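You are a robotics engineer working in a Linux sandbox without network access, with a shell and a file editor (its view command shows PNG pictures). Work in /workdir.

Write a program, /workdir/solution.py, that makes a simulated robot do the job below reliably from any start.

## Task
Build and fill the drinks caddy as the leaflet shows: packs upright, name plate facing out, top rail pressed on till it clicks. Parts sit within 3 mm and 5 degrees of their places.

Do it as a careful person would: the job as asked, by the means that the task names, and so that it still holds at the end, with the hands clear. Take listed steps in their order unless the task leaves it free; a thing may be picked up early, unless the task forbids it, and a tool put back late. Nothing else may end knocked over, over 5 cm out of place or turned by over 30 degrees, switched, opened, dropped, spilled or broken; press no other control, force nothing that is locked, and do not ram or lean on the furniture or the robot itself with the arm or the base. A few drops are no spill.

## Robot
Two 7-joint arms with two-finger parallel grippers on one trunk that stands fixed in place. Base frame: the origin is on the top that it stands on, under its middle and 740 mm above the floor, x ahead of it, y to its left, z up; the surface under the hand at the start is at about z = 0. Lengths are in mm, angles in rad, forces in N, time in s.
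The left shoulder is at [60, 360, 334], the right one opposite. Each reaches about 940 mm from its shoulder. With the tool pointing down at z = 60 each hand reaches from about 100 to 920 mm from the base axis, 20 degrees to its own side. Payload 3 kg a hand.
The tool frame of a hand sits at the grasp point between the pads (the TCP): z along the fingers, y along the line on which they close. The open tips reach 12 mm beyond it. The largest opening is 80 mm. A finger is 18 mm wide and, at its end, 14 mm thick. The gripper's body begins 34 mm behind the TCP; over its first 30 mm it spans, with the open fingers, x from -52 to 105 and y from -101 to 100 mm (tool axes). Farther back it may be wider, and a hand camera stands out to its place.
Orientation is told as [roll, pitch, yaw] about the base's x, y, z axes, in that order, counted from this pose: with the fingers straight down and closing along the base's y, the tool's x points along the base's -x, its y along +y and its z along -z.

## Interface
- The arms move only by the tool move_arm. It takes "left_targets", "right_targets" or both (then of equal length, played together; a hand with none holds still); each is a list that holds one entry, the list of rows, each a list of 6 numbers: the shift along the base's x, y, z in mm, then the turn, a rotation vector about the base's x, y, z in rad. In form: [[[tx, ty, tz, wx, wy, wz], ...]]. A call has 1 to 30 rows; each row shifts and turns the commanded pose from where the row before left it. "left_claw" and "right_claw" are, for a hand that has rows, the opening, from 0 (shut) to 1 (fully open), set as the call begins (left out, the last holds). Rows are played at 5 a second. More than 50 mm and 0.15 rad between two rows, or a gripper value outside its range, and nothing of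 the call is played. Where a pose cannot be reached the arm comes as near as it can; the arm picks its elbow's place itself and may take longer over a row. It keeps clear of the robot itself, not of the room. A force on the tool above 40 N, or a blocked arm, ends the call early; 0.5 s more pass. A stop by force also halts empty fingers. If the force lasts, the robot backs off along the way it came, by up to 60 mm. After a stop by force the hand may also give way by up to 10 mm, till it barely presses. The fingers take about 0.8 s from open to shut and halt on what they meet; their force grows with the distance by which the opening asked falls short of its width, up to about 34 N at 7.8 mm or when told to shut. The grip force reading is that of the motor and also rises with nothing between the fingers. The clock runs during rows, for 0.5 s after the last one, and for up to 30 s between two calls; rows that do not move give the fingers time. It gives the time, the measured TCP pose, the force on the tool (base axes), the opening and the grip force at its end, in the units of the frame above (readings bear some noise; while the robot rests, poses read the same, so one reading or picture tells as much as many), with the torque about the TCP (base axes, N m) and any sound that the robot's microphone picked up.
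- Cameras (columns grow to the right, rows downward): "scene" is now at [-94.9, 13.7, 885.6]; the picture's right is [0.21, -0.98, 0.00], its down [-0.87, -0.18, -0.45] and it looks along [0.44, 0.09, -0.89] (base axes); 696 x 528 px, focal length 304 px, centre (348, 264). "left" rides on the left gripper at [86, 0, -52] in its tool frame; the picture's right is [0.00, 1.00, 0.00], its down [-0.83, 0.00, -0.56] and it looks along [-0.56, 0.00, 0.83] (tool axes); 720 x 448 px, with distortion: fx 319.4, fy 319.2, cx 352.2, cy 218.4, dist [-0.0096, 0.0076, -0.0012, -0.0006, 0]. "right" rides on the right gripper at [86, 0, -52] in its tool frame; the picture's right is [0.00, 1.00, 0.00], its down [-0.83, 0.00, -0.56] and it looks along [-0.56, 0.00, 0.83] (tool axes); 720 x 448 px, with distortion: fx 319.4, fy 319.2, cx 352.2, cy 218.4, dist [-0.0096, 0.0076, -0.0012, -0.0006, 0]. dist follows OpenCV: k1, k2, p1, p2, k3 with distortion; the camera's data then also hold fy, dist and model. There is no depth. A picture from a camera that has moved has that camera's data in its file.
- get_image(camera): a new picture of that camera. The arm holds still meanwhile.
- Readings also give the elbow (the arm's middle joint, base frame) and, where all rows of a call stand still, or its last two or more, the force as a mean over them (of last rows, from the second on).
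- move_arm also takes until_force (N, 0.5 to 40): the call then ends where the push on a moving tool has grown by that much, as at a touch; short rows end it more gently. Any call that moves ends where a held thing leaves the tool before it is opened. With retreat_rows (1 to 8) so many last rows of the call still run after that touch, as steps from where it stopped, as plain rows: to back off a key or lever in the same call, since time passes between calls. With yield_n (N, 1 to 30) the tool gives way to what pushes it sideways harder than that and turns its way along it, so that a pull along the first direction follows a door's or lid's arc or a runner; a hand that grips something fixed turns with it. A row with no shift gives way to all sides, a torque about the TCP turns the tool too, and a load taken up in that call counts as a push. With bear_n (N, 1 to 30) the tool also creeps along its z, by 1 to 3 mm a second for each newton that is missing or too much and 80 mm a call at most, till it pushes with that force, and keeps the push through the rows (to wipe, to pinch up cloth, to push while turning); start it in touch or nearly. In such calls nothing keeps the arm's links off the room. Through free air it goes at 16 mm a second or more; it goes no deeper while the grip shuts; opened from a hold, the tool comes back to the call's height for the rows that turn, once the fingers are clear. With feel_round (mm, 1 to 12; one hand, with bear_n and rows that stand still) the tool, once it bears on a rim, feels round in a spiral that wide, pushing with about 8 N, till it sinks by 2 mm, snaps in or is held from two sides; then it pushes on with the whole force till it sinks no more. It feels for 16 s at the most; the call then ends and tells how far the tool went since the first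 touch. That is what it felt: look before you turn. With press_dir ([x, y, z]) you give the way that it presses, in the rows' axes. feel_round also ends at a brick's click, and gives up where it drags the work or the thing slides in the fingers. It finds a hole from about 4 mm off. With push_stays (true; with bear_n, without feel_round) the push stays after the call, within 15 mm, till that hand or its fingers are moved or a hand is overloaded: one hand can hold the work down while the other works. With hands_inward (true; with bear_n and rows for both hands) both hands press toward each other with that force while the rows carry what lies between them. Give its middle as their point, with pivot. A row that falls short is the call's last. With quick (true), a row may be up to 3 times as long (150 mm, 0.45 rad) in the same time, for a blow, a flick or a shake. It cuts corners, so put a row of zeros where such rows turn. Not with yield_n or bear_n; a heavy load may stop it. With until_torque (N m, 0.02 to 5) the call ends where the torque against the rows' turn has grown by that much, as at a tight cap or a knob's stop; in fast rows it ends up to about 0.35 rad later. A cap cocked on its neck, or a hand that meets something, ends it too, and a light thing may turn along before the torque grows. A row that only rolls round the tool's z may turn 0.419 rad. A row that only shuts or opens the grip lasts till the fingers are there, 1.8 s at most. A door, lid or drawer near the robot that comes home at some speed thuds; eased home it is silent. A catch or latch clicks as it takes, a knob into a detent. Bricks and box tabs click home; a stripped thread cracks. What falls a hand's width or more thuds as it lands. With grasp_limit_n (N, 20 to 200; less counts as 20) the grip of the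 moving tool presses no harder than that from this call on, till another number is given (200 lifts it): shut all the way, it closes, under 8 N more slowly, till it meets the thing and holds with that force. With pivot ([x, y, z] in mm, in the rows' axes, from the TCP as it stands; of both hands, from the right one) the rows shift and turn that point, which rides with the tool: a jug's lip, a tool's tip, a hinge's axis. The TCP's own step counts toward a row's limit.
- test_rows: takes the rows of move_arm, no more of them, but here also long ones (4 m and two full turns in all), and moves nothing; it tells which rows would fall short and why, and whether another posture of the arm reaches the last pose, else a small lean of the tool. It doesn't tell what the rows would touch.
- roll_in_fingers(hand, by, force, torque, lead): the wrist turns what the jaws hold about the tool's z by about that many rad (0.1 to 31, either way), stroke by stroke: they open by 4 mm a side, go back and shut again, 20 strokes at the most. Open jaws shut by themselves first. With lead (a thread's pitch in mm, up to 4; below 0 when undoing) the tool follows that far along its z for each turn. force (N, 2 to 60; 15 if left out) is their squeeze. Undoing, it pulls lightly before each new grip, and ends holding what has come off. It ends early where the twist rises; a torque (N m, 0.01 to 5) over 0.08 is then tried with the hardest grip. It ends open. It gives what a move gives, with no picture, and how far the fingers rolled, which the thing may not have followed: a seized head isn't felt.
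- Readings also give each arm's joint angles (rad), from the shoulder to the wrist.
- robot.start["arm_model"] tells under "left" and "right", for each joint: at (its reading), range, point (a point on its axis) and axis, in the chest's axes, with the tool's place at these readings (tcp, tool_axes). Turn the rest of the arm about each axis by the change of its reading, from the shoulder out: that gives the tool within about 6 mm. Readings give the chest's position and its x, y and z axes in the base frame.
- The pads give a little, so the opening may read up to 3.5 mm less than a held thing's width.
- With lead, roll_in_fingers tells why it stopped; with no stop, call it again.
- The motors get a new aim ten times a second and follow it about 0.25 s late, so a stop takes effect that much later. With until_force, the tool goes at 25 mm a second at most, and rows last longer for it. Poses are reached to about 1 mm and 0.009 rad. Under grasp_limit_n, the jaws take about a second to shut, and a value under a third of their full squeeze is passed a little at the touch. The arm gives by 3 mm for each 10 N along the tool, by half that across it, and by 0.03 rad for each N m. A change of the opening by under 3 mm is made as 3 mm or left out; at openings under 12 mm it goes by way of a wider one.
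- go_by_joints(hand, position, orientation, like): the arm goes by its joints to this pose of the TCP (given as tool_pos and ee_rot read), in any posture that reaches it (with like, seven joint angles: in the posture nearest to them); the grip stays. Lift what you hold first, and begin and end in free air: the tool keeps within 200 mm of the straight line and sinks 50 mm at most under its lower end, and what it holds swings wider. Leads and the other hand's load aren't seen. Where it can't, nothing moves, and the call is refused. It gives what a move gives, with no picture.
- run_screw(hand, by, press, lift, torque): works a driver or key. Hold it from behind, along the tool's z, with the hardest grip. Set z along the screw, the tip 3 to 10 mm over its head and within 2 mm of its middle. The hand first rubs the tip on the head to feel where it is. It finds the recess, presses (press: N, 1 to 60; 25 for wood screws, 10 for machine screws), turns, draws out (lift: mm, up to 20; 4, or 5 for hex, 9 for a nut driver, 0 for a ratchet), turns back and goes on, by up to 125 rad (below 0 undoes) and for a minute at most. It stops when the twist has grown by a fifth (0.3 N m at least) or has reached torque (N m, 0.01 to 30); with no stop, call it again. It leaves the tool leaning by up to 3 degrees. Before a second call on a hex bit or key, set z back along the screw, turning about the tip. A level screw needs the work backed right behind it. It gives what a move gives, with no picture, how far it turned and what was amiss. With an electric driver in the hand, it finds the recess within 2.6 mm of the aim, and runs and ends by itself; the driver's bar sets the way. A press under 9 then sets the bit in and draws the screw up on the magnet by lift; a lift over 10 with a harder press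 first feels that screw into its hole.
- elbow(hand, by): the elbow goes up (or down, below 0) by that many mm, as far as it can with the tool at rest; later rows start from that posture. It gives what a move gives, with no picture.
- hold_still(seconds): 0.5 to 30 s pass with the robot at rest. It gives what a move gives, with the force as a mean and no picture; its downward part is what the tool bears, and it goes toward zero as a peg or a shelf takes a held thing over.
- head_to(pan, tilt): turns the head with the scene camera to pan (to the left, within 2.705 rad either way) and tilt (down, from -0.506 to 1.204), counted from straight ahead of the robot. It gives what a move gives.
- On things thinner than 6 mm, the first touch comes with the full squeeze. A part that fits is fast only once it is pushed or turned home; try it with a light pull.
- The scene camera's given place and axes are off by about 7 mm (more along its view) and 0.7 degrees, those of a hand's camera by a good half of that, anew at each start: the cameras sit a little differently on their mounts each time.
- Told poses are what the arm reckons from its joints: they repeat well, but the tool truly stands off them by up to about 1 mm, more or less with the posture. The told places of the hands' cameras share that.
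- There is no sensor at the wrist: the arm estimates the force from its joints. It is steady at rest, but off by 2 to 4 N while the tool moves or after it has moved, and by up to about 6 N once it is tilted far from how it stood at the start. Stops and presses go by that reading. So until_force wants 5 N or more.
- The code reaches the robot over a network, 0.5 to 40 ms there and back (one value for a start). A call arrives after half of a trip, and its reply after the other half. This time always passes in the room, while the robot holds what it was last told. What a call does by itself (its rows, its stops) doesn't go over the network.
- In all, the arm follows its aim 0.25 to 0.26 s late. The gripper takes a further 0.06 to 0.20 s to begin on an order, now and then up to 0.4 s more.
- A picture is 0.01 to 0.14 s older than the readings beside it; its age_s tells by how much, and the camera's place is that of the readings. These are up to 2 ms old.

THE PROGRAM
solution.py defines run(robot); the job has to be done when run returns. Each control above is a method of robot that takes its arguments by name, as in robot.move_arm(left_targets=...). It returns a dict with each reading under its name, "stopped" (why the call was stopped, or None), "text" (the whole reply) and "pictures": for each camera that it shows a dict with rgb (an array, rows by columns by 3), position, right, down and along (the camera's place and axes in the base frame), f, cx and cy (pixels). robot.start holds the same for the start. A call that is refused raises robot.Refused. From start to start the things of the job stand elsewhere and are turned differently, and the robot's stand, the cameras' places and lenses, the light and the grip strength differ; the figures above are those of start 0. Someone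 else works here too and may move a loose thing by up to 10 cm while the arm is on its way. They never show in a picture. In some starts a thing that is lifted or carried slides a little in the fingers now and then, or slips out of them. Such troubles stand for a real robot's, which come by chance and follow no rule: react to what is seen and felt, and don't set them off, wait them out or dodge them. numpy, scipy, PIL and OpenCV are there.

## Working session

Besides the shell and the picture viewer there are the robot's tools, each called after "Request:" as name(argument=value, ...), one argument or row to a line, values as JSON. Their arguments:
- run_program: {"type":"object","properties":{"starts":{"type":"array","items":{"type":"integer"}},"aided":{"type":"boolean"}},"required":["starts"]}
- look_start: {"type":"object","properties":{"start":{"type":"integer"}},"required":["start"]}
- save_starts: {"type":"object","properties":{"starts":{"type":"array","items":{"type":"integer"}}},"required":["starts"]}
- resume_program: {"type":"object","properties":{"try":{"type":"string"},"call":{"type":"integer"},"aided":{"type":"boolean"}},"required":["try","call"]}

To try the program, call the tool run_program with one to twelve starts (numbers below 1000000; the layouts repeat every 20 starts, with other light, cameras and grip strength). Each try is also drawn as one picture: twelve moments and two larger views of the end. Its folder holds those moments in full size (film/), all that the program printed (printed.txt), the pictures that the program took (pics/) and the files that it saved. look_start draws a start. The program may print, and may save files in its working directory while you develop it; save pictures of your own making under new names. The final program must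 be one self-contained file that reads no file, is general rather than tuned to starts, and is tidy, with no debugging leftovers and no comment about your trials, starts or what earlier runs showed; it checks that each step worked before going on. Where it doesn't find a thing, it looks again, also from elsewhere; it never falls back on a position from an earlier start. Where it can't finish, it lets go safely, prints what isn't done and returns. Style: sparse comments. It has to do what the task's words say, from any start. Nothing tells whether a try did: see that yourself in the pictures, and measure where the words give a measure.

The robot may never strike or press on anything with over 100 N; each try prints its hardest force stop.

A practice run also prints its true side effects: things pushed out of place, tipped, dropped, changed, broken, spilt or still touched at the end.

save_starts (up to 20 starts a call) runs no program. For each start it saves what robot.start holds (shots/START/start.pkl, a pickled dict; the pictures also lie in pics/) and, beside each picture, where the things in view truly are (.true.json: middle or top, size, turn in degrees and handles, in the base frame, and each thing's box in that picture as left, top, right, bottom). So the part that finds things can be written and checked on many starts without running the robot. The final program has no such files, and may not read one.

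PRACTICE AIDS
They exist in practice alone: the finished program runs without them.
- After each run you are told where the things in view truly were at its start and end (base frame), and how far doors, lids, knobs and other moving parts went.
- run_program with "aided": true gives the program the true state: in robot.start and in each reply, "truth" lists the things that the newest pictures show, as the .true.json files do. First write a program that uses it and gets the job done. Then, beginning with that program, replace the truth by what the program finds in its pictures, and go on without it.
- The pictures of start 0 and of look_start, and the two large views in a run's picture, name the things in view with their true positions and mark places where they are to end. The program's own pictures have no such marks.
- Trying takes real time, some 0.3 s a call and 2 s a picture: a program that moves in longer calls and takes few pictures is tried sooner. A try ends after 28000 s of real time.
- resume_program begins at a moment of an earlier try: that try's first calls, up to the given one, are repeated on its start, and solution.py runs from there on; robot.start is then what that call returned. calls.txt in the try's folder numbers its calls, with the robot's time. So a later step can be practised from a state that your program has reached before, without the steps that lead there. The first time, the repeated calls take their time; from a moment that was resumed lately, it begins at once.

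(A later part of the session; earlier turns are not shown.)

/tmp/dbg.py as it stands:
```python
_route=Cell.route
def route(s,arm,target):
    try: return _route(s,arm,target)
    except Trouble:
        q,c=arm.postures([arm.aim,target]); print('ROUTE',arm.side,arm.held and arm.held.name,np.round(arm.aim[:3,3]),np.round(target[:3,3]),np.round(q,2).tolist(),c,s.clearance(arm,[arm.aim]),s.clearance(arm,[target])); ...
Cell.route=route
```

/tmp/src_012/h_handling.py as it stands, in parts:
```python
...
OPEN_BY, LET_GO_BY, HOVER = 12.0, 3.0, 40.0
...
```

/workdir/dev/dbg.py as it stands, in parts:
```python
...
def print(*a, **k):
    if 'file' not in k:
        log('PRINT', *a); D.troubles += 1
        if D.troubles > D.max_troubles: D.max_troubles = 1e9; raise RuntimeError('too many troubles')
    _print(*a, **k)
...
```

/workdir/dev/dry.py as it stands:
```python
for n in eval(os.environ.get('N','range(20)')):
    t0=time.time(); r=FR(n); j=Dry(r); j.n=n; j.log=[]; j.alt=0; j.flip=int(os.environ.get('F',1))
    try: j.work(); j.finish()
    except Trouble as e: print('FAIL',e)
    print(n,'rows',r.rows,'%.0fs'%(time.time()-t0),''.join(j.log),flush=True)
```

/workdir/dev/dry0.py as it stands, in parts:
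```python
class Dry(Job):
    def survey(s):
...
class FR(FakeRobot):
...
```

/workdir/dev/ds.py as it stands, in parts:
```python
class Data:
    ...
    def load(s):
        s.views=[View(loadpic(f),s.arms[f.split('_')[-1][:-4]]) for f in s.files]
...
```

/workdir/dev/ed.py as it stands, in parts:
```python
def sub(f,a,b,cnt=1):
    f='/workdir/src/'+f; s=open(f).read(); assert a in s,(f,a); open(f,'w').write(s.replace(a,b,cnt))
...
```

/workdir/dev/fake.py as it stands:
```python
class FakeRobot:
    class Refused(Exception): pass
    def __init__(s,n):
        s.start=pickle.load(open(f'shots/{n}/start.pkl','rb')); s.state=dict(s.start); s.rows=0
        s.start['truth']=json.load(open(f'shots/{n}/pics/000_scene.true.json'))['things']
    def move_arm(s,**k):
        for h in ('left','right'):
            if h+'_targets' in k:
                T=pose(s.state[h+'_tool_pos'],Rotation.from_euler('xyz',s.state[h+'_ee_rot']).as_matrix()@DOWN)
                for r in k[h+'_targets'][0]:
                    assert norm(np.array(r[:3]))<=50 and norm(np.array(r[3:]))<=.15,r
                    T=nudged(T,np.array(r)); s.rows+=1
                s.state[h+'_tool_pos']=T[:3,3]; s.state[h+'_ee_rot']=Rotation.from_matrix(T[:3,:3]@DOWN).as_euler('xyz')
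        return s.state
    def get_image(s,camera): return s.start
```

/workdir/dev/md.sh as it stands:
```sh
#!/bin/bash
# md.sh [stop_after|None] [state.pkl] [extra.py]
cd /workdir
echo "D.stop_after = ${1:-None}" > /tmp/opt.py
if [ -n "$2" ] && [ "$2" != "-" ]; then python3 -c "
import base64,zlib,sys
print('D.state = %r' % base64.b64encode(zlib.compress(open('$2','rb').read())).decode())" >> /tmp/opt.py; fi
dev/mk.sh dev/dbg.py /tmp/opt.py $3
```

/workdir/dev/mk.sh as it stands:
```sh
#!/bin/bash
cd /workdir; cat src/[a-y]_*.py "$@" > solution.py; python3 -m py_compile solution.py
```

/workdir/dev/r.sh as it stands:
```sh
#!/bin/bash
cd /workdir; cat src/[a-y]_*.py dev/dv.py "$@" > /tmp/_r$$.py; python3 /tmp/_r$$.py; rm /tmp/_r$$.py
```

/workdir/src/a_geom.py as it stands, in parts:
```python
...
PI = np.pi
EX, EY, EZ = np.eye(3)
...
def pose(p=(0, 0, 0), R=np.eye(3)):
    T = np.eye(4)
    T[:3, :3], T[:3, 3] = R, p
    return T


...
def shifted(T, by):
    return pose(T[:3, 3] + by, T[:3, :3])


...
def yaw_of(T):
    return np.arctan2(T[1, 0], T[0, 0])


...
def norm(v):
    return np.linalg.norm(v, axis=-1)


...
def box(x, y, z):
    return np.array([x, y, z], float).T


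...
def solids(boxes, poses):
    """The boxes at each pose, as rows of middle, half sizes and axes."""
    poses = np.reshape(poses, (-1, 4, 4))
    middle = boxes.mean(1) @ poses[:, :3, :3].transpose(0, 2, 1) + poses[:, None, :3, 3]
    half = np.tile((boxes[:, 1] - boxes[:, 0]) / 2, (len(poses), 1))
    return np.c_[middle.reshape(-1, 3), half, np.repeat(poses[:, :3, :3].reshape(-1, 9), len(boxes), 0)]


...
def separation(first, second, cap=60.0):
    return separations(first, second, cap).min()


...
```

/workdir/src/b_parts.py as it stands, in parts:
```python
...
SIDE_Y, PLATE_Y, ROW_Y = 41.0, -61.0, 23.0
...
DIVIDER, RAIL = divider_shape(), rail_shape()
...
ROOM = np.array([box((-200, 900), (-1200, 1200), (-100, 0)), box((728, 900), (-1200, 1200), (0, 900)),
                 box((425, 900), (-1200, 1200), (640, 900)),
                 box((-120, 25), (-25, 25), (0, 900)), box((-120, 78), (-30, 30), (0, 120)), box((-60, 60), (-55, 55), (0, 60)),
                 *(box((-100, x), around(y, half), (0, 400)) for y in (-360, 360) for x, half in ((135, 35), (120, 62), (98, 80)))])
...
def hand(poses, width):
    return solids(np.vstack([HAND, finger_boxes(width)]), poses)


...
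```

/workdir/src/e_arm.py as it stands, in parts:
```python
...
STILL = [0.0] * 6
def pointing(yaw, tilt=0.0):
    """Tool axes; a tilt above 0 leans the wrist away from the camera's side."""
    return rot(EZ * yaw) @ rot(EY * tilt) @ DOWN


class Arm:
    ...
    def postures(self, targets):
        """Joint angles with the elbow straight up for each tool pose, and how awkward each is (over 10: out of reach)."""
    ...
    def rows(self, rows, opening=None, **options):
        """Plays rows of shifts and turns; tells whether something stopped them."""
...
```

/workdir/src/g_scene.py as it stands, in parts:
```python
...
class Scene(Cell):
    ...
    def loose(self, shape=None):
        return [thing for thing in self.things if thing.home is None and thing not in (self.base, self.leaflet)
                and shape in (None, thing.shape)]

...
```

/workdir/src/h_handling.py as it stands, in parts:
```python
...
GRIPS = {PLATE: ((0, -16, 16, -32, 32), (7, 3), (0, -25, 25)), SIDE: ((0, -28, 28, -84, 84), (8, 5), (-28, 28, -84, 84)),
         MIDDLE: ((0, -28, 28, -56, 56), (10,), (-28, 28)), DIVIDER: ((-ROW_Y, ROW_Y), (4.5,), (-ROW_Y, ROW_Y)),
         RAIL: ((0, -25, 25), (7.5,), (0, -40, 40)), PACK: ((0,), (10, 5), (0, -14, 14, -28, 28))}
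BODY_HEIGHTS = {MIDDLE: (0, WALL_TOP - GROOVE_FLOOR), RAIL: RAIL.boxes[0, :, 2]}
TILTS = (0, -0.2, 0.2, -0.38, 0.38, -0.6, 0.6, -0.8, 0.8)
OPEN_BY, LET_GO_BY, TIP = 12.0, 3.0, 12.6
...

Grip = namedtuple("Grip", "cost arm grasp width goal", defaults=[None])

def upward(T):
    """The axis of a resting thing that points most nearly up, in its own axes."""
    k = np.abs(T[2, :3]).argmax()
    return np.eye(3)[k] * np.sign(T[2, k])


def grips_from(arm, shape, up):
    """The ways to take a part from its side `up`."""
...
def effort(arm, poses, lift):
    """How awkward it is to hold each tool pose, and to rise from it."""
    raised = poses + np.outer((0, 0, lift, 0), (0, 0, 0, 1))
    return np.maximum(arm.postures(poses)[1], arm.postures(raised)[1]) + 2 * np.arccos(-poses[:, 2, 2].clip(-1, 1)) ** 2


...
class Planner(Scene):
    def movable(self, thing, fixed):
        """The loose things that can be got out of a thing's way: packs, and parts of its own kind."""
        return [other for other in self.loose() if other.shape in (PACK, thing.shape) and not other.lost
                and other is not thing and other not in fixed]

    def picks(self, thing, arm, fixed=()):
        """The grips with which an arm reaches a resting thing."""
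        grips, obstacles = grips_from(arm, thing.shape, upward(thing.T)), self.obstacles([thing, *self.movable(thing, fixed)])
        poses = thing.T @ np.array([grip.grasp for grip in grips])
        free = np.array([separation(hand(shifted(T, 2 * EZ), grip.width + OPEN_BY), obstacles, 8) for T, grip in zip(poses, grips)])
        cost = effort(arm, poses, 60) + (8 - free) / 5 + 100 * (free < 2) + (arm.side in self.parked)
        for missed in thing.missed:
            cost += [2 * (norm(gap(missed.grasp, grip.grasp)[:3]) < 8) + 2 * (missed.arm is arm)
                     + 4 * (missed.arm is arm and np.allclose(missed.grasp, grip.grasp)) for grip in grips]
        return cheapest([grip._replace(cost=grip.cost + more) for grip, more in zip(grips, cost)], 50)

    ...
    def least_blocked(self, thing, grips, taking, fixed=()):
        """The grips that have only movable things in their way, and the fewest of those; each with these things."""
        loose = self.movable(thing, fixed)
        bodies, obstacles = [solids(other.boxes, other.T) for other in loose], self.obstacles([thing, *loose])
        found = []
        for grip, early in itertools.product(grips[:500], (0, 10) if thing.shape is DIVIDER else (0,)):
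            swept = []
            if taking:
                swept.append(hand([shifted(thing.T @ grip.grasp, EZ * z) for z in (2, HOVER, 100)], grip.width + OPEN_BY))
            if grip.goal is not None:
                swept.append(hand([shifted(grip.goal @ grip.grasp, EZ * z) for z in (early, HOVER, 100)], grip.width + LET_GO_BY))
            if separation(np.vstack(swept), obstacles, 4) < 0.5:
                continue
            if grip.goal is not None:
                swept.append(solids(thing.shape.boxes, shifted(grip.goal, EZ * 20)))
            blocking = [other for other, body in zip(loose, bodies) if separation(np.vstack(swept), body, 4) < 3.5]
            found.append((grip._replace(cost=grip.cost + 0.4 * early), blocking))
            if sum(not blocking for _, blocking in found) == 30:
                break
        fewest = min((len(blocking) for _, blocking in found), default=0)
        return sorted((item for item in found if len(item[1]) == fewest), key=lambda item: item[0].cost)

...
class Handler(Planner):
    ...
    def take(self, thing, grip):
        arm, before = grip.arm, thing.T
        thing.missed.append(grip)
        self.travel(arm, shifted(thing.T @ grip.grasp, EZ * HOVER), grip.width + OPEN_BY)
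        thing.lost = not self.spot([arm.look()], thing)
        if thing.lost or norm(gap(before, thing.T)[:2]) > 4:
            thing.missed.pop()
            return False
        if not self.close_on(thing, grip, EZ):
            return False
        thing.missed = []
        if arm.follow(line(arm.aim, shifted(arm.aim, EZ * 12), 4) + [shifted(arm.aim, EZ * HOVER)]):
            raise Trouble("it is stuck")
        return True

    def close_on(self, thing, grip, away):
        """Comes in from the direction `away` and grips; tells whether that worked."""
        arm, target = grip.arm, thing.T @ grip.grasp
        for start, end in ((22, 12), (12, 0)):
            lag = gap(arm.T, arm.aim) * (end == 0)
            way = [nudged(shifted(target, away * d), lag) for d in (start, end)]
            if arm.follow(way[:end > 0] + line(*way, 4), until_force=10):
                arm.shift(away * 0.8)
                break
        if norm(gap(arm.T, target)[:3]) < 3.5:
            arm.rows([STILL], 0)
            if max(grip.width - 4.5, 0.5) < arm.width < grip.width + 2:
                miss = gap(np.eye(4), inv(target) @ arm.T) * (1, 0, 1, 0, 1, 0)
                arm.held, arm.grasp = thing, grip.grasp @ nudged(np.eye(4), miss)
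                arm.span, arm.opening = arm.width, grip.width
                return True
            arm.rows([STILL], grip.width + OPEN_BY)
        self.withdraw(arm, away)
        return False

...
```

```bash
cd /workdir && cat > /tmp/e.py <<'E'
from ed import *
sub('src/b_parts.py','box((-120, 78), (-30, 30), (0, 120))','box((-120, 69), (-27, 27), (0, 104))')
f='src/h_handling.py'
sub(f,'PACK: ((0,), (10, 5), (0, -14, 14, -28, 28))}','PACK: ((0,), (10, 5), (0, -16, 16, -32, 32))}')
sub(f,'"cost arm grasp width goal", defaults=[None])','"cost arm grasp width spare goal", defaults=[OPEN_BY, None])')
sub(f,"grip.width + OPEN_BY), obstacles, 8) for T, grip in zip(poses, grips)])","grip.width + grip.spare), obstacles, 8) for T, grip in zip(poses, grips)])")
sub(f,"""        grips, obstacles = grips_from(arm, thing.shape, upward(thing.T)), self.obstacles([thing, *self.movable(thing, fixed)])
        poses = thing.T @ np.array([grip.grasp for grip in grips])
        free = np.array([separation(hand(shifted(T, 2 * EZ), grip.width + grip.spare), obstacles, 8) for T, grip in zip(poses, grips)])
""","""        def room(grip):
            return separation(hand(shifted(thing.T @ grip.grasp, 2 * EZ), grip.width + grip.spare), obstacles, 8)

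        obstacles = self.obstacles([thing, *self.movable(thing, fixed)])
        grips = [grip if room(grip) > 2 else grip._replace(spare=5, cost=grip.cost + 3)
                 for grip in grips_from(arm, thing.shape, upward(thing.T))]
        poses, free = thing.T @ np.array([grip.grasp for grip in grips]), np.array([room(grip) for grip in grips])
""")
sub(f,"100 * (free < 2)","100 * (free < 1)")
sub(f,"for z in (2, HOVER, 100)], grip.width + OPEN_BY))","for z in (2, HOVER, 100)], grip.width + grip.spare))")
sub(f,"EZ * HOVER), grip.width + OPEN_BY)\n        thing.lost","EZ * HOVER), grip.width + grip.spare)\n        thing.lost")
sub(f,"arm.rows([STILL], grip.width + OPEN_BY)\n        self.withdraw","arm.rows([STILL], grip.width + grip.spare)\n        self.withdraw")
E
PYTHONPATH=dev python3 /tmp/e.py; (OMP_NUM_THREADS=1 N="(5,2)" dev/r.sh dev/fake.py dev/dry0.py dev/dry.py | uniq > /tmp/d1.txt &  OMP_NUM_THREADS=1 N="(12,6)" dev/r.sh dev/fake.py dev/dry0.py dev/dry.py | uniq > /tmp/d2.txt; wait); cat /tmp/d1.txt /tmp/d2.txt
```

```text
divider: no grip suits it
FAIL the divider would not go in
5 rows 987 44s coc(0.2;c1)>asidenam(0.6;c4)>0.6;1 lon/L(0.6,x-84;c7)>0.6;0 lon/L(0.6;c3)>0.6;0 mid/L(0.2;c3)>0.2;0 div(0.4;c3)>0.4;0 div(0.6;c9)>0.6;0 div(0.4;c4)>0.4;0 min(0.2;c1)>asidediv(0.4;c3)>0.4;1 
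2 rows 1823 62s coc(0.2;c0)>asidenam(0.4;c2)>0.4;0 lon/L(0.6;c4)>0.6;0 lon/L(0.6,x-84;c6)>0.6;0 mid/L(0.2;c2)>0.2;0 div(0.2;c4)>0.2;0 div(0.4;c4)>0.4;0 div(0.6;c8)>0.6;0 min(0.2;c0)>asidediv/L(0.2;c4)>0.2;0 div/L(0.2;c4)>0.2;0 ber/L(0.2;c3)>0.2;0 cof/L(0.2;c0)>0.2;0 cha/L(0.2;c0)>0.2;0 mal/L(0.2;c1)>0.2;0 ora/L(0.2;c1)>0.2;0 coc/L(0.2;c0)>0.2;0 lem/L(0.2;c0)>0.2;0 min(0.0;c2)>0.0;0 top/L(0.2;c1)>0.2;0 
orange: the orange pack cannot be gripped
FAIL the orange would not go in
12 rows 1695 87s coc/L(0.0;c0)>asidenam/L(0.4;c6)>0.4;1 lon/L(0.4,x-84;c4)>0.4;0 lon/L(0.4;c1)>0.4;0 mid/L(0.2;c3)>0.2;1 div/L(0.2;c4)>0.2;1 div/L(0.2;c3)>0.2;2 div/L(0.2;c3)>0.2;1 div(0.4;c3)>0.4;0 cha(0.2;c0)>asidediv/L(0.4;c3)>0.4;0 mal/L(0.4;c2)>0.4;0 cha/L(0.4;c1)>0.4;0 cof/L(0.4;c1)>0.4;0 ber/L(0.2;c1)>0.2;0 min/L(0.4;c3)>0.4;1 lem(0.2;c8)<H0,0>>0.6;0 coc/L(0.2;c2)>0.2;1 
divider: no grip suits it
FAIL the divider would not go in
6 rows 936 29s ber(0.2;c0)>asidecoc(0.2;c0)>asidenam(0.4;c2)>0.4;0 lon/L(0.2,x-28;c5)>0.2;0 lon/L(0.8;c4)>0.8;0 mid/L(0.2;c2)>0.2;0 div/L(0.2;c3)>0.2;0 div(0.2;c4)>0.2;1 div(0.4;c2)>0.4;0 div(0.4;c3)>0.4;0 Traceback (most recent call last):
  File "/tmp/e.py", line 2, in <module>
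    sub('src/b_parts.py','box((-120, 78), (-30, 30), (0, 120))','box((-120, 69), (-27, 27), (0, 104))')
    ~~~^^^^^^^^^^^^^^^^^^^^^^^^^^^^^^^^^^^^^^^^^^^^^^^^^^^^^^^^^^^^^^^^^^^^^^^^^^^^^^^^^^^^^^^^^^^^^^^^
  File "/workdir/dev/ed.py", line 2, in sub
    f='/workdir/src/'+f; s=open(f).read(); assert a in s,(f,a); open(f,'w').write(s.replace(a,b,cnt))
                           ~~~~^^^
FileNotFoundError: [Errno 2] No such file or directory: '/workdir/src/src/b_parts.py'
```

```bash
cd /workdir && sed -i "s#'src/#'#g" /tmp/e.py && PYTHONPATH=dev python3 /tmp/e.py && (OMP_NUM_THREADS=1 N="(5,)" dev/r.sh dev/fake.py dev/dry0.py dev/dry.py | uniq > /tmp/d1.txt &  OMP_NUM_THREADS=1 N="(12,6)" dev/r.sh dev/fake.py dev/dry0.py dev/dry.py | uniq > /tmp/d2.txt; wait); cat /tmp/d1.txt /tmp/d2.txt
```

```text
divider: no grip suits it
FAIL the divider would not go in
5 rows 987 47s coc(0.2;c1)>asidenam(0.6;c4)>0.6;1 lon/L(0.6,x-84;c7)>0.6;0 lon/L(0.6;c3)>0.6;0 mid/L(0.2;c3)>0.2;0 div(0.4;c3)>0.4;0 div(0.6;c9)>0.6;0 div(0.4;c4)>0.4;0 min(0.2;c1)>asidediv(0.4;c3)>0.4;1 
12 rows 1972 73s coc/L(0.0;c0)>asidenam/L(0.4;c6)>0.4;1 lon/L(0.4,x-84;c4)>0.4;0 lon/L(0.4;c1)>0.4;0 mid/L(0.2;c3)>0.2;1 div/L(0.2;c4)>0.2;1 div/L(0.2;c3)>0.2;2 div/L(0.2;c3)>0.2;1 div(0.4;c3)>0.4;0 cha(0.2;c0)>asidediv/L(0.4;c3)>0.4;0 mal/L(0.4;c2)>0.4;0 cha/L(0.4;c1)>0.4;0 cof/L(0.4;c1)>0.4;0 ber/L(0.2;c1)>0.2;0 min/L(0.4;c3)>0.4;1 lem(0.2;c8)<H0,0>>0.6;0 coc/L(0.2;c2)>0.2;1 ora/L(0.4;c10)>asideora/L(0.2;c1)>0.2;0 top/L(0.4;c2)>0.4;1 
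divider: no grip suits it
FAIL the divider would not go in
6 rows 936 33s ber(0.2;c0)>asidecoc(0.2;c0)>asidenam(0.4;c2)>0.4;0 lon/L(0.2,x-28;c5)>0.2;0 lon/L(0.8;c4)>0.8;0 mid/L(0.2;c2)>0.2;0 div/L(0.2;c3)>0.2;0 div(0.2;c4)>0.2;1 div(0.4;c2)>0.4;0 div(0.4;c3)>0.4;0 
```

```bash
cd /workdir && cat > /tmp/t.py <<'E'
for n in (5,6):
    r=FR(n); j=Dry(r); j.n=n; j.log=[]; j.alt=0; j.flip=1; j.survey()
    print(n,'base',j.base.T[:3,3],np.degrees(yaw_of(j.base.T)))
    steps=j.steps()
    for st in steps[:3]:
        for name,shape,homes in st:
            t=j.loose(shape)[0]; t.home=homes[0]; t.T=j.base.T@t.home
    tasks=steps[3]; tasks.sort(key=lambda t:norm(j.goals(t[2])[0][:2,3]))
    goals=j.goals(tasks[0][2]); print('notch',goals[0][:3,3])
    GRIPS[DIVIDER]=((-ROW_Y,ROW_Y,-47,47,-49,49),(4.5,),(-ROW_Y,ROW_Y))
    d=j.loose(DIVIDER)[0]; obs=j.obstacles(j.loose())
    for arm in j.arms.values():
        gs=grips_from(arm,DIVIDER,EZ)
        for x,yaw,tilt in itertools.product((-23,23,-46,46),(0,PI),TILTS):
            g=pose((x,0,46-4.5),pointing(yaw,tilt)); T=goals[0]@g
            c=effort(arm,T[None],70)[0]
            if c<60:
                rr=[separation(hand(shifted(T,EZ*e),9),solids(ROOM,np.eye(4)),20) for e in (0,10,20,40)]
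                rw=[separation(hand(shifted(T,EZ*e),9),obs[len(ROOM):],20) for e in (0,10,20)]
                if rr[2]>0: print(arm.side,x,round(yaw),tilt,'c%.1f'%c,np.round(rr,1),np.round(rw,1))
E
dev/r.sh dev/fake.py dev/dry0.py /tmp/t.py
```

```text
5 base [232.  89.   0.] -157.0
notch [128.903  45.238  18.   ]
left -23 0 0.2 c0.2 [-15.2  -5.2   0.6   0.6] [2.8 2.8 6.2]
left -23 3 -0.2 c0.2 [-15.2  -5.2   0.6   0.6] [2.8 2.8 6.2]
left 23 0 0 c1.8 [-10.5  -0.5   6.    6. ] [5. 5. 5.]
left 23 0 -0.2 c3.0 [-15.2  -5.2   0.6   0.6] [2.8 2.8 6.2]
left 23 0 0.2 c0.1 [-13.6  -3.8   6.   10.7] [2.8 2.8 6.2]
left 23 0 0.38 c0.7 [-14.8  -5.5   3.8  15.2] [1.3 1.3 5.3]
left 23 0 0.6 c2.5 [-14.1  -5.8   2.4  18.9] [-0.2  1.   4.5]
left 23 3 0 c1.8 [-10.5  -0.5   6.    6. ] [5. 5. 5.]
left 23 3 -0.2 c0.1 [-13.6  -3.8   6.   10.7] [2.8 2.8 6.2]
left 23 3 0.2 c3.0 [-15.2  -5.2   0.6   0.6] [2.8 2.8 6.2]
left 23 3 -0.38 c0.7 [-14.8  -5.5   3.8  15.2] [1.3 1.3 5.3]
left 23 3 -0.6 c2.5 [-14.1  -5.8   2.4  18.9] [-0.2  1.   4.5]
left -46 0 0.2 c0.6 [-5.9 -4.   0.6  0.6] [-8.  -6.9  1.8]
left -46 3 -0.2 c0.6 [-5.9 -4.   0.6  0.6] [-8.  -6.9  1.8]
left 46 0 0 c1.3 [-10.5  -0.5   9.5  15. ] [-8.  -6.5  3.5]
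left 46 0 -0.2 c2.4 [-15.2  -5.2   4.8   7. ] [-8.  -6.9  1.8]
left 46 0 0.2 c0.2 [-9.   0.8 10.6 19.7] [-10.2  -6.2   3.6]
left 46 0 0.38 c1.3 [-3.1  3.  12.3 20. ] [-11.7  -6.2   3.1]
left 46 3 0 c1.3 [-10.5  -0.5   9.5  15. ] [-8.  -6.5  3.5]
left 46 3 -0.2 c0.2 [-9.   0.8 10.6 19.7] [-10.2  -6.2   3.6]
left 46 3 0.2 c2.4 [-15.2  -5.2   4.8   7. ] [-8.  -6.9  1.8]
left 46 3 -0.38 c1.3 [-3.1  3.  12.3 20. ] [-11.7  -6.2   3.1]
right -23 3 0 c2.4 [-10.5  -0.5   0.6   0.6] [5. 5. 5.]
right 23 0 -0.2 c3.5 [-15.2  -5.2   0.6   0.6] [2.8 2.8 6.2]
right 23 0 0.38 c2.2 [-14.8  -5.5   3.8  15.2] [1.3 1.3 5.3]
right 23 0 0.6 c1.7 [-14.1  -5.8   2.4  18.9] [-0.2  1.   4.5]
right 23 0 0.8 c2.3 [-9.6 -4.4  2.5 16.5] [-2.8  2.6  4.5]
right 23 3 0 c1.0 [-10.5  -0.5   6.    6. ] [5. 5. 5.]
right 23 3 0.2 c1.7 [-15.2  -5.2   0.6   0.6] [2.8 2.8 6.2]
right 23 3 -0.38 c2.2 [-14.8  -5.5   3.8  15.2] [1.3 1.3 5.3]
right 23 3 -0.6 c1.7 [-14.1  -5.8   2.4  18.9] [-0.2  1.   4.5]
right 23 3 -0.8 c2.3 [-9.6 -4.4  2.5 16.5] [-2.8  2.6  4.5]
right -46 3 -0.2 c3.2 [-5.9 -4.   0.6  0.6] [-8.  -6.9  1.8]
right 46 0 -0.2 c2.7 [-15.2  -5.2   4.8   7. ] [-8.  -6.9  1.8]
right 46 0 0.38 c2.0 [-3.1  3.  12.3 20. ] [-11.7  -6.2   3.1]
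right 46 0 0.6 c1.7 [ 5.6  7.2 15.4 20. ] [-13.   -6.3   1.9]
right 46 0 0.8 c2.3 [13.4 13.4 19.  20. ] [-13.5  -6.7   0.2]
right 46 3 0 c1.2 [-10.5  -0.5   9.5  15. ] [-8.  -6.5  3.5]
right 46 3 0.2 c0.6 [-15.2  -5.2   4.8   7. ] [-8.  -6.9  1.8]
right 46 3 -0.38 c2.0 [-3.1  3.  12.3 20. ] [-11.7  -6.2   3.1]
right 46 3 -0.6 c1.7 [ 5.6  7.2 15.4 20. ] [-13.   -6.3   1.9]
right 46 3 -0.8 c2.3 [ 8.5 13.4 19.  20. ] [-13.5  -6.7   0.2]
6 base [243.  84.   0.] 155.0
notch [141.494 131.333  18.   ]
left -46 0 0.38 c2.3 [19. 19. 19. 19.] [-9.1 -6.1  0.6]
left 46 0 -0.38 c3.9 [20. 20. 20. 20.] [-9.1 -6.1  0.6]
left 46 0 -0.6 c3.2 [17.7 17.7 17.7 17.7] [-14.4 -10.3  -2. ]
left 46 0 -0.8 c4.2 [ 8.5 17.7 17.7 17.7] [-15.5 -14.4 -14.4]
left 46 3 0.38 c3.9 [20. 20. 20. 20.] [-9.1 -6.1  0.6]
left 46 3 0.6 c3.2 [17.7 17.7 17.7 17.7] [-10.2  -5.1   0.4]
left 46 3 0.8 c4.2 [17.7 17.7 17.7 17.7] [-10.   -3.5   2.5]
```

```bash
cd /workdir && cat > /tmp/t.py <<'E'
for n in (6,):
    r=FR(n); j=Dry(r); j.n=n; j.log=[]; j.alt=0; j.flip=1; j.survey()
    print(n,'base',j.base.T[:3,3],np.degrees(yaw_of(j.base.T)))
    steps=j.steps()
    for st in steps[:3]:
        for name,shape,homes in st:
            t=j.loose(shape)[0]; t.home=homes[0]; t.T=j.base.T@t.home
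    tasks=steps[3]; tasks.sort(key=lambda t:norm(j.goals(t[2])[0][:2,3]))
    goals=j.goals(tasks[0][2]); print('notch',goals[0][:3,3])
    d=j.loose(DIVIDER)[0]; obs=j.obstacles(j.loose())
    for arm in j.arms.values():
        for x,yaw,tilt in itertools.product((-23,23),(0,PI),TILTS):
            g=pose((x,0,46-4.5),pointing(yaw,tilt)); T=goals[0]@g
            c=effort(arm,T[None],70)[0]
            q=arm.postures([T])[0][0]; w=T[:3,3]-210*T[:3,2]
            rr=[separation(hand(shifted(T,EZ*e),9),solids(ROOM,np.eye(4)),20) for e in (0,10,20,40)]
            rw=[separation(hand(shifted(T,EZ*e),9),obs[len(ROOM):],20) for e in (0,10,20)]
            if yaw==0 or c<60: print(arm.side,x,round(yaw),tilt,'c%.1f'%c,np.round(rr,1),np.round(rw,1),q.round(2),norm(w[:2]-(60,360)).round())
E
dev/r.sh dev/fake.py dev/dry0.py /tmp/t.py
```

```text
6 base [243.  84.   0.] 155.0
notch [141.494 131.333  18.   ]
left -23 0 0 c100.0 [20. 20. 20. 20.] [5. 5. 5.] [ 1.16 -0.04  0.    3.22  0.   -0.03 -0.85] 227.0
left -23 0 -0.2 c100.1 [19.9 19.9 19.9 19.9] [2.8 2.8 6.2] [ 1.41  0.02  0.    3.    1.96  0.12 -2.55] 202.0
left -23 0 0.2 c100.1 [20. 20. 20. 20.] [2.8 2.8 6.2] [ 1.07 -0.05  0.    3.11 -0.66  0.26 -0.28] 256.0
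left -23 0 -0.38 c100.3 [17.7 17.7 17.7 17.7] [1.3 1.3 5.3] [ 1.25 -0.03  0.    3.03  2.08  0.3  -2.82] 185.0
left -23 0 0.38 c1.6 [-4. -4. -4. -4.] [0.8 1.3 8. ] [ 1.21 -0.02  0.    3.02 -0.6   0.49 -0.22] 284.0
left -23 0 -0.6 c100.7 [7.4 7.4 7.4 7.4] [-0.2  1.   4.5] [ 1.02 -0.04  0.    3.09  2.03  0.55 -2.98] 173.0
left -23 0 0.6 c1.0 [-30.5 -30.5 -30.5 -30.5] [-5.2  0.9  6.5] [ 1.33  0.07  0.    2.9  -0.55  0.74 -0.16] 318.0
left -23 0 -0.8 c101.3 [-0.8 -0.8 -0.8 -0.8] [-2.8  2.6  4.5] [ 0.79  0.02  0.    3.1   1.9   0.79 -3.11] 170.0
left -23 0 0.8 c1.3 [-30.5 -30.5 -30.5 -30.5] [-13.7  -6.6   1.2] [ 1.41  0.18  0.    2.78 -0.52  0.95 -0.12] 345.0
left -23 3 -0.38 c3.4 [-4. -4. -4. -4.] [0.8 1.3 8. ] [ 1.21 -0.02  0.    3.02 -0.6   0.49 -3.36] 284.0
left -23 3 -0.6 c1.5 [-30.5 -30.5 -30.5 -30.5] [-5.5  0.9  6.5] [ 1.33  0.07  0.    2.9  -0.55  0.74 -3.3 ] 318.0
left -23 3 -0.8 c1.5 [-30.5 -30.5 -30.5 -30.5] [-14.4  -8.2  -1.3] [ 1.41  0.18  0.    2.78 -0.52  0.95 -3.26] 345.0
left 23 0 0 c100.0 [20. 20. 20. 20.] [5. 5. 5.] [ 1.29  0.01  0.    3.12 -0.    0.01 -0.72] 260.0
left 23 0 -0.2 c100.1 [20. 20. 20. 20.] [2.8 2.8 6.2] [ 1.54  0.08  0.    2.92  1.92  0.1  -2.38] 230.0
left 23 0 0.2 c1.2 [-3.6 -3.6 -3.6 -3.6] [2.8 2.8 6.2] [ 1.25  0.    0.    3.02 -0.48  0.3  -0.29] 292.0
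left 23 0 -0.38 c100.3 [19.9 19.9 19.9 19.9] [0.8 1.3 8. ] [ 1.39  0.04  0.    2.94  2.16  0.26 -2.76] 207.0
left 23 0 0.38 c0.6 [-29.6 -29.6 -29.6 -29.6] [1.3 1.3 5.3] [ 1.34  0.04  0.    2.92 -0.47  0.53 -0.22] 322.0
left 23 0 -0.6 c100.7 [17.7 17.7 17.7 17.7] [-5.5  0.9  6.5] [ 1.21  0.01  0.    3.01  2.18  0.52 -2.96] 187.0
left 23 0 0.6 c0.8 [-30.5 -30.5 -30.5 -30.5] [-0.2  1.   4.5] [ 1.43  0.13  0.    2.79 -0.45  0.79 -0.17] 358.0
left 23 0 -0.8 c101.3 [ 8.5 17.7 17.7 17.7] [-14.4  -8.2  -1.3] [ 1.02  0.04  0.    3.05  2.11  0.77 -3.08] 176.0
left 23 0 0.8 c1.6 [-30.5 -30.5 -30.5 -30.5] [-2.8  2.6  4.5] [ 1.5   0.24  0.    2.66 -0.43  1.01 -0.13] 386.0
left 23 3 -0.38 c1.7 [-29.6 -29.6 -29.6 -29.6] [1.3 1.3 5.3] [ 1.34  0.04  0.    2.92 -0.47  0.53 -3.36] 322.0
left 23 3 -0.6 c1.1 [-30.5 -30.5 -30.5 -30.5] [-0.2  1.   4.5] [ 1.43  0.13  0.    2.79 -0.45  0.79 -3.31] 358.0
left 23 3 -0.8 c1.7 [-30.5 -30.5 -30.5 -30.5] [-2.8  2.6  4.5] [ 1.5   0.24  0.    2.67 -0.43  1.01 -3.28] 386.0
right -23 0 0 c100.0 [20. 20. 20. 20.] [5. 5. 5.] [ 1.39  0.43  0.    2.31  0.    0.4  -2.88] 227.0
right -23 0 -0.2 c100.1 [19.9 19.9 19.9 19.9] [2.8 2.8 6.2] [ 1.38  0.47  0.    2.17  0.08  0.69 -2.96] 202.0
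right -23 0 0.2 c100.1 [20. 20. 20. 20.] [2.8 2.8 6.2] [ 1.35  0.42  0.    2.42 -0.37  0.12 -2.56] 256.0
right -23 0 -0.38 c100.3 [17.7 17.7 17.7 17.7] [1.3 1.3 5.3] [ 1.37  0.55  0.    2.02  0.11  0.95 -2.98] 185.0
right -23 0 0.38 c100.3 [-4. -4. -4. -4.] [0.8 1.3 8. ] [ 1.24  0.46  0.    2.3  -1.54  0.04 -1.51] 284.0
right -23 0 -0.6 c100.7 [7.4 7.4 7.4 7.4] [-0.2  1.   4.5] [ 1.35  0.67  0.    1.81  0.13  1.25 -3.  ] 173.0
right -23 0 0.6 c100.7 [-30.5 -30.5 -30.5 -30.5] [-5.2  0.9  6.5] [ 1.33  0.46  0.    2.23 -2.44  0.17 -0.53] 318.0
right -23 0 -0.8 c101.3 [-0.8 -0.8 -0.8 -0.8] [-2.8  2.6  4.5] [ 1.34  0.8   0.    1.61  0.15  1.53 -3.01] 170.0
right -23 0 0.8 c4.8 [-30.5 -30.5 -30.5 -30.5] [-13.7  -6.6   1.2] [ 1.4   0.42  0.    2.32 -2.67  0.43 -0.24] 345.0
right -23 3 -0.8 c5.3 [-30.5 -30.5 -30.5 -30.5] [-14.4  -8.2  -1.3] [ 1.4   0.42  0.    2.32 -2.67  0.43 -3.39] 345.0
right 23 0 0 c100.0 [20. 20. 20. 20.] [5. 5. 5.] [ 1.42  0.35  0.    2.46  0.    0.33 -2.86] 260.0
right 23 0 -0.2 c100.1 [20. 20. 20. 20.] [2.8 2.8 6.2] [ 1.41  0.39  0.    2.33  0.09  0.62 -2.95] 230.0
right 23 0 0.2 c100.1 [-3.6 -3.6 -3.6 -3.6] [2.8 2.8 6.2] [ 1.33  0.36  0.    2.54 -0.61  0.07 -2.34] 292.0
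right 23 0 -0.38 c100.3 [19.9 19.9 19.9 19.9] [0.8 1.3 8. ] [ 1.39  0.45  0.    2.19  0.12  0.87 -2.98] 207.0
right 23 0 0.38 c100.3 [-29.6 -29.6 -29.6 -29.6] [1.3 1.3 5.3] [ 1.26  0.4   0.    2.38 -1.83  0.05 -1.2 ] 322.0
right 23 0 -0.6 c100.7 [17.7 17.7 17.7 17.7] [-5.5  0.9  6.5] [ 1.37  0.56  0.    2.    0.15  1.16 -3.  ] 187.0
right 23 0 0.6 c3.5 [-30.5 -30.5 -30.5 -30.5] [-0.2  1.   4.5] [ 1.37  0.38  0.    2.37 -2.52  0.23 -0.41] 358.0
right 23 0 -0.8 c101.3 [ 8.5 17.7 17.7 17.7] [-14.4  -8.2  -1.3] [ 1.35  0.69  0.    1.82  0.16  1.42 -3.01] 176.0
right 23 0 0.8 c3.5 [-30.5 -30.5 -30.5 -30.5] [-2.8  2.6  4.5] [ 1.44  0.35  0.    2.47 -2.67  0.5  -0.2 ] 386.0
right 23 3 -0.8 c3.8 [-30.5 -30.5 -30.5 -30.5] [-2.8  2.6  4.5] [ 1.44  0.35  0.    2.47 -2.67  0.5  -3.34] 386.0
```

```bash
cd /workdir && cat > /tmp/t.py <<'E'
import json,numpy as np
def ray(f,uv):
    d=json.load(open('runs/016_start28/pics/%s.json'%f)); r=np.array(d['along'])+np.array(d['right'])*(uv[0]-.5-d['cx'])/d['f']+np.array(d['down'])*(uv[1]-.5-d['cy'])/d['f']; return np.array(d['position']),r/np.linalg.norm(r)
for f,us in (('044_right',[(390,246),(430,243)]),('047_right',[(367,252),(399,252)]),('051_left',[(274,238),(313,245)])):
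    for uv in us:
        p,r=ray(f,uv); print(f,(p+(102.6-p[2])/r[2]*r).round(1))
E
python3 /tmp/t.py
cat > /tmp/e.py <<'E'
from ed import *
sub('b_parts.py','box((-120, 25), (-25, 25), (0, 900))','box((-120, 18), (-18, 18), (0, 900))')
sub('h_handling.py','(0, 10) if thing.shape is DIVIDER','(0, 8, 16) if thing.shape is DIVIDER')
E
PYTHONPATH=dev python3 /tmp/e.py && (OMP_NUM_THREADS=1 N="(5,)" dev/r.sh dev/fake.py dev/dry0.py dev/dry.py | uniq > /tmp/d1.txt &  OMP_NUM_THREADS=1 N="(6,)" dev/r.sh dev/fake.py dev/dry0.py dev/dry.py | uniq > /tmp/d2.txt; wait); cat /tmp/d1.txt /tmp/d2.txt
```

```text
044_right [  4.1   9.6 102.6]
044_right [-23.5 -11.2 102.6]
047_right [ -4.4  11.8 102.6]
047_right [-19.7 -14.5 102.6]
051_left [-17.9  16.7 102.6]
051_left [  5.4  -7.5 102.6]
5 rows 2270 94s coc(0.2;c1)>asidenam(0.6;c4)>0.6;1 lon/L(0.6,x-84;c7)>0.6;0 lon/L(0.6;c3)>0.6;0 mid/L(0.2;c3)>0.2;0 div(0.4;c3)>0.4;0 div(0.8;c8)>0.8;0 div(0.4;c4)>0.4;0 min(0.2;c1)>asidediv(0.4;c2)>0.4;0 cha(0.2;c1)>asidecof(0.2;c0)>asidediv/L(0.2;c9)>0.2;0 cha(0.0;c1)>0.0;0 mal(0.0;c1)>0.0;0 cof(0.0;c0)>0.0;0 ber(0.2;c1)>0.2;0 lem(0.2;c7)<H0,0>>0.2;0 min(0.2;c4)>0.2;2 coc(0.2;c1)>0.2;0 ora(0.4;c8)<H0,0>>0.2;0 top/L(0.2;c1)>0.2;0 
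6 rows 2120 66s ber(0.2;c0)>asidecoc(0.2;c0)>asidenam(0.4;c2)>0.4;0 lon/L(0.2,x-28;c5)>0.2;0 lon/L(0.8;c4)>0.8;0 mid/L(0.2;c2)>0.2;0 div/L(0.4;c5)>0.4;0 div(0.2;c4)>0.2;1 div(0.4;c3)>0.4;0 div(0.8;c7)>0.8;0 cha(0.2;c0)>asidediv/L(0.4;c6)>0.4;0 mal/L(0.4;c1)>0.4;0 cha(0.2;c1)>0.2;0 cof(0.2;c0)>0.2;0 ber(0.0;c1)>0.0;0 min(0.4;c2)>0.4;1 lem(0.4;c6)<H0,0>>0.2;0 coc(0.2;c1)>0.2;0 ora(0.0;c1)>0.0;0 top/L(0.2;c1)>0.2;0 
```

```bash
cd /workdir && sed -i 's/box((-120, 18), (-18, 18), (0, 900))/box((-120, 12), (-18, 18), (0, 900))/' src/b_parts.py && dev/md.sh None
```

```text
(no output)
```

Request:
run_program(
  starts=[30,31,25],
  aided=true,
)

```text
start 30: the program ran to its end; ended at 895 s after 409 calls; force stops 0; side effects: none; picture: runs/017_start30/film.png
truly, at the start (base frame, mm): caddy base middle [300.0, 208.0, 9.0], turned -177.0 degrees; long side middle [238.0, 485.0, 37.0], turned -90.0 degrees; long side middle [303.0, 485.0, 37.0], turned -90.0 degrees; thick middle wall middle [373.0, 485.0, 44.0], turned -90.0 degrees; dark divider middle [226.0, -55.0, 33.0], turned 0.0 degrees; dark divider middle [226.0, -195.0, 33.0], turned 0.0 degrees; dark divider middle [272.0, -55.0, 33.0], turned 0.0 degrees; dark divider middle [272.0, -195.0, 33.0], turned 0.0 degrees; dark divider middle [318.0, -55.0, 33.0], turned 0.0 degrees; name plate middle [318.0, -195.0, 27.0], turned -90.0 degrees; orange drink pack middle [446.0, -89.0, 51.0], turned -90.0 degrees; cocoa drink pack middle [380.0, -161.0, 51.0], turned -90.0 degrees; lemon drink pack middle [446.0, -233.0, 51.0], turned -90.0 degrees; mint drink pack middle [379.0, -4.0, 51.0], turned -27.0 degrees; berry drink pack middle [380.0, -233.0, 51.0], turned -90.0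 degrees; coffee drink pack middle [446.0, -161.0, 51.0], turned -90.0 degrees
truly, at the end (base frame, mm): caddy base middle [300.0, 209.0, 9.0], turned -177.0 degrees; long side middle [302.0, 168.0, 37.0], turned -177.0 degrees; long side middle [297.0, 250.0, 37.0], turned -177.0 degrees; thick middle wall middle [299.0, 209.0, 44.0], turned -177.0 degrees; dark divider middle [300.0, 209.0, 41.0], turned 3.0 degrees; dark divider middle [355.0, 212.0, 41.0], turned -177.0 degrees; dark divider middle [244.0, 206.0, 41.0], turned -177.0 degrees; dark divider middle [411.0, 215.0, 41.0], turned 3.0 degrees; dark divider middle [188.0, 203.0, 41.0], turned 3.0 degrees; name plate middle [296.0, 270.0, 27.0], turned -177.0 degrees; orange drink pack middle [382.0, 237.0, 59.0], turned 3.0 degrees; cocoa drink pack middle [326.0, 234.0, 59.0], turned 3.0 degrees; lemon drink pack middle [270.0, 231.0, 59.0], turned 4.0 degrees; mint drink pack middle [214.0, 228.0, 59.0], turned 3.0 degrees; berry drink pack middle [385.0, 192.0, 59.0], turned -177.0 degrees; coffee drink pack middle [328.0, 187.0, 59.0], turned 3.0 degrees
divider: it stopped 21 mm above its place
divider: the right hand fell short
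divider: it stopped 22 mm above its place

start 31: the program ran to its end; ended at 927 s after 435 calls; force stops 0; side effects: none; picture: runs/017_start31/film.png
truly, at the start (base frame, mm): caddy base middle [318.0, 184.0, 9.0], turned -96.0 degrees; long side middle [238.0, 485.0, 37.0], turned -90.0 degrees; long side middle [303.0, 485.0, 37.0], turned -90.0 degrees; thick middle wall middle [373.0, 485.0, 44.0], turned -90.0 degrees; dark divider middle [223.0, -56.0, 33.0], turned -1.0 degrees; dark divider middle [222.0, -196.0, 33.0], turned -1.0 degrees; dark divider middle [269.0, -57.0, 33.0], turned -1.0 degrees; dark divider middle [268.0, -197.0, 33.0], turned -1.0 degrees; dark divider middle [315.0, -57.0, 33.0], turned -1.0 degrees; name plate middle [314.0, -197.0, 27.0], turned -91.0 degrees; orange drink pack middle [460.0, -49.0, 51.0], turned 81.0 degrees; cocoa drink pack middle [376.0, -164.0, 51.0], turned -91.0 degrees; lemon drink pack middle [459.0, -260.0, 51.0], turned -177.0 degrees; mint drink pack middle [378.0, -20.0, 51.0], turned -91.0 degrees; berry drink pack middle [392.0, -242.0, 51.0], turned 100.0 degrees; coffee drink pack middle [442.0, -164.0, 51.0], turned -91.0 degrees
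truly, at the end (base frame, mm): caddy base middle [316.0, 182.0, 9.0], turned -96.0 degrees; long side middle [357.0, 177.0, 37.0], turned 84.0 degrees; long side middle [276.0, 186.0, 37.0], turned 84.0 degrees; thick middle wall middle [316.0, 183.0, 44.0], turned 84.0 degrees; dark divider middle [327.0, 294.0, 41.0], turned -96.0 degrees; dark divider middle [322.0, 238.0, 41.0], turned -96.0 degrees; dark divider middle [305.0, 71.0, 41.0], turned -96.0 degrees; dark divider middle [311.0, 126.0, 41.0], turned -96.0 degrees; dark divider middle [316.0, 182.0, 41.0], turned -96.0 degrees; name plate middle [255.0, 188.0, 27.0], turned -96.0 degrees; orange drink pack middle [303.0, 268.0, 59.0], turned 84.0 degrees; cocoa drink pack middle [297.0, 214.0, 59.0], turned -96.0 degrees; lemon drink pack middle [290.0, 158.0, 59.0], turned 85.0 degrees; mint drink pack middle [285.0, 101.0, 59.0], turned 85.0 degrees; berry drink pack middle [348.0, 264.0, 59.0], turned -97.0 degrees; coffee drink pack middle [342.0, 206.0, 59.0], turned -96.0 degrees
berry: it does not sit in its place
berry: it does not sit in its place
berry: it may have slid in the fingers
coffee: it does not sit in its place

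start 25: the program ran to its end; ended at 169 s after 84 calls; force stops 0; side effects: caddy plate is still touched; picture: runs/017_start25/film.png
truly, at the start (base frame, mm): caddy base middle [232.0, 89.0, 9.0], turned -157.0 degrees; long side middle [228.0, 383.0, 37.0], turned -86.0 degrees; long side middle [292.0, 387.0, 37.0], turned -86.0 degrees; thick middle wall middle [362.0, 392.0, 44.0], turned -86.0 degrees; dark divider middle [225.0, -158.0, 33.0], turned -3.0 degrees; dark divider middle [217.0, -298.0, 33.0], turned -3.0 degrees; dark divider middle [271.0, -161.0, 33.0], turned -3.0 degrees; dark divider middle [263.0, -300.0, 33.0], turned -3.0 degrees; dark divider middle [317.0, -163.0, 33.0], turned -3.0 degrees; name plate middle [309.0, -303.0, 27.0], turned -93.0 degrees; orange drink pack middle [529.0, -169.0, 15.0], turned 113.0 degrees; cocoa drink pack middle [365.0, -304.0, 51.0], turned -80.0 degrees; lemon drink pack middle [519.0, -387.0, 13.0], turned 75.0 degrees; mint drink pack middle [365.0, -128.0, 51.0], turned -117.0 degrees; berry drink pack middle [354.0, -369.0, 51.0], turned 5.0 degrees; coffee drink pack middle [417.0, -169.0, 51.0], turned 88.0 degrees
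truly, at the end (base frame, mm): caddy base middle [232.0, 89.0, 9.0], turned -157.0 degrees; long side middle [227.0, 383.0, 37.0], turned -86.0 degrees; long side middle [292.0, 387.0, 37.0], turned -86.0 degrees; thick middle wall middle [362.0, 392.0, 44.0], turned -86.0 degrees; dark divider middle [224.0, -157.0, 33.0], turned -3.0 degrees; dark divider middle [216.0, -297.0, 33.0], turned -3.0 degrees; dark divider middle [270.0, -160.0, 33.0], turned -3.0 degrees; dark divider middle [262.0, -300.0, 33.0], turned -3.0 degrees; dark divider middle [316.0, -163.0, 33.0], turned -3.0 degrees; name plate middle [317.0, -301.0, 147.0], turned -93.0 degrees; orange drink pack middle [525.0, -163.0, 15.0], turned 121.0 degrees; lemon drink pack middle [519.0, -387.0, 13.0], turned 75.0 degrees; mint drink pack middle [364.0, -128.0, 51.0], turned -117.0 degrees; berry drink pack middle [568.0, -250.0, 41.0], turned 90.0 degrees; coffee drink pack middle [417.0, -169.0, 51.0], turned 87.0 degrees; chai drink pack middle [376.0, -201.0, 51.0], turned -93.0 degrees
name plate: the right hand fell short
name plate: the right hand fell short
name plate: the right hand fell short
name plate: the right hand fell short
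name plate: the right hand fell short
name plate: the right hand fell short
    ~~~~^^^^^^^^^^^^
  File "solution.py", line 1812, in run
    job.work()
    ~~~~~~~~^^
  File "solution.py", line 1639, in work
    self.install(thing, task[2])
    ~~~~~~~~~~~~^^^^^^^^^^^^^^^^
  File "solution.py", line 1661, in install
    print("%s: %s" % (thing.name, trouble))
    ~~~~~^^^^^^^^^^^^^^^^^^^^^^^^^^^^^^^^^^
  File "solution.py", line 1833, in print
    if D.troubles > D.max_troubles: D.max_troubles = 1e9; raise RuntimeError('too many troubles')
                                                          ^^^^^^^^^^^^^^^^^^^^^^^^^^^^^^^^^^^^^^^
RuntimeError: too many troubles
```

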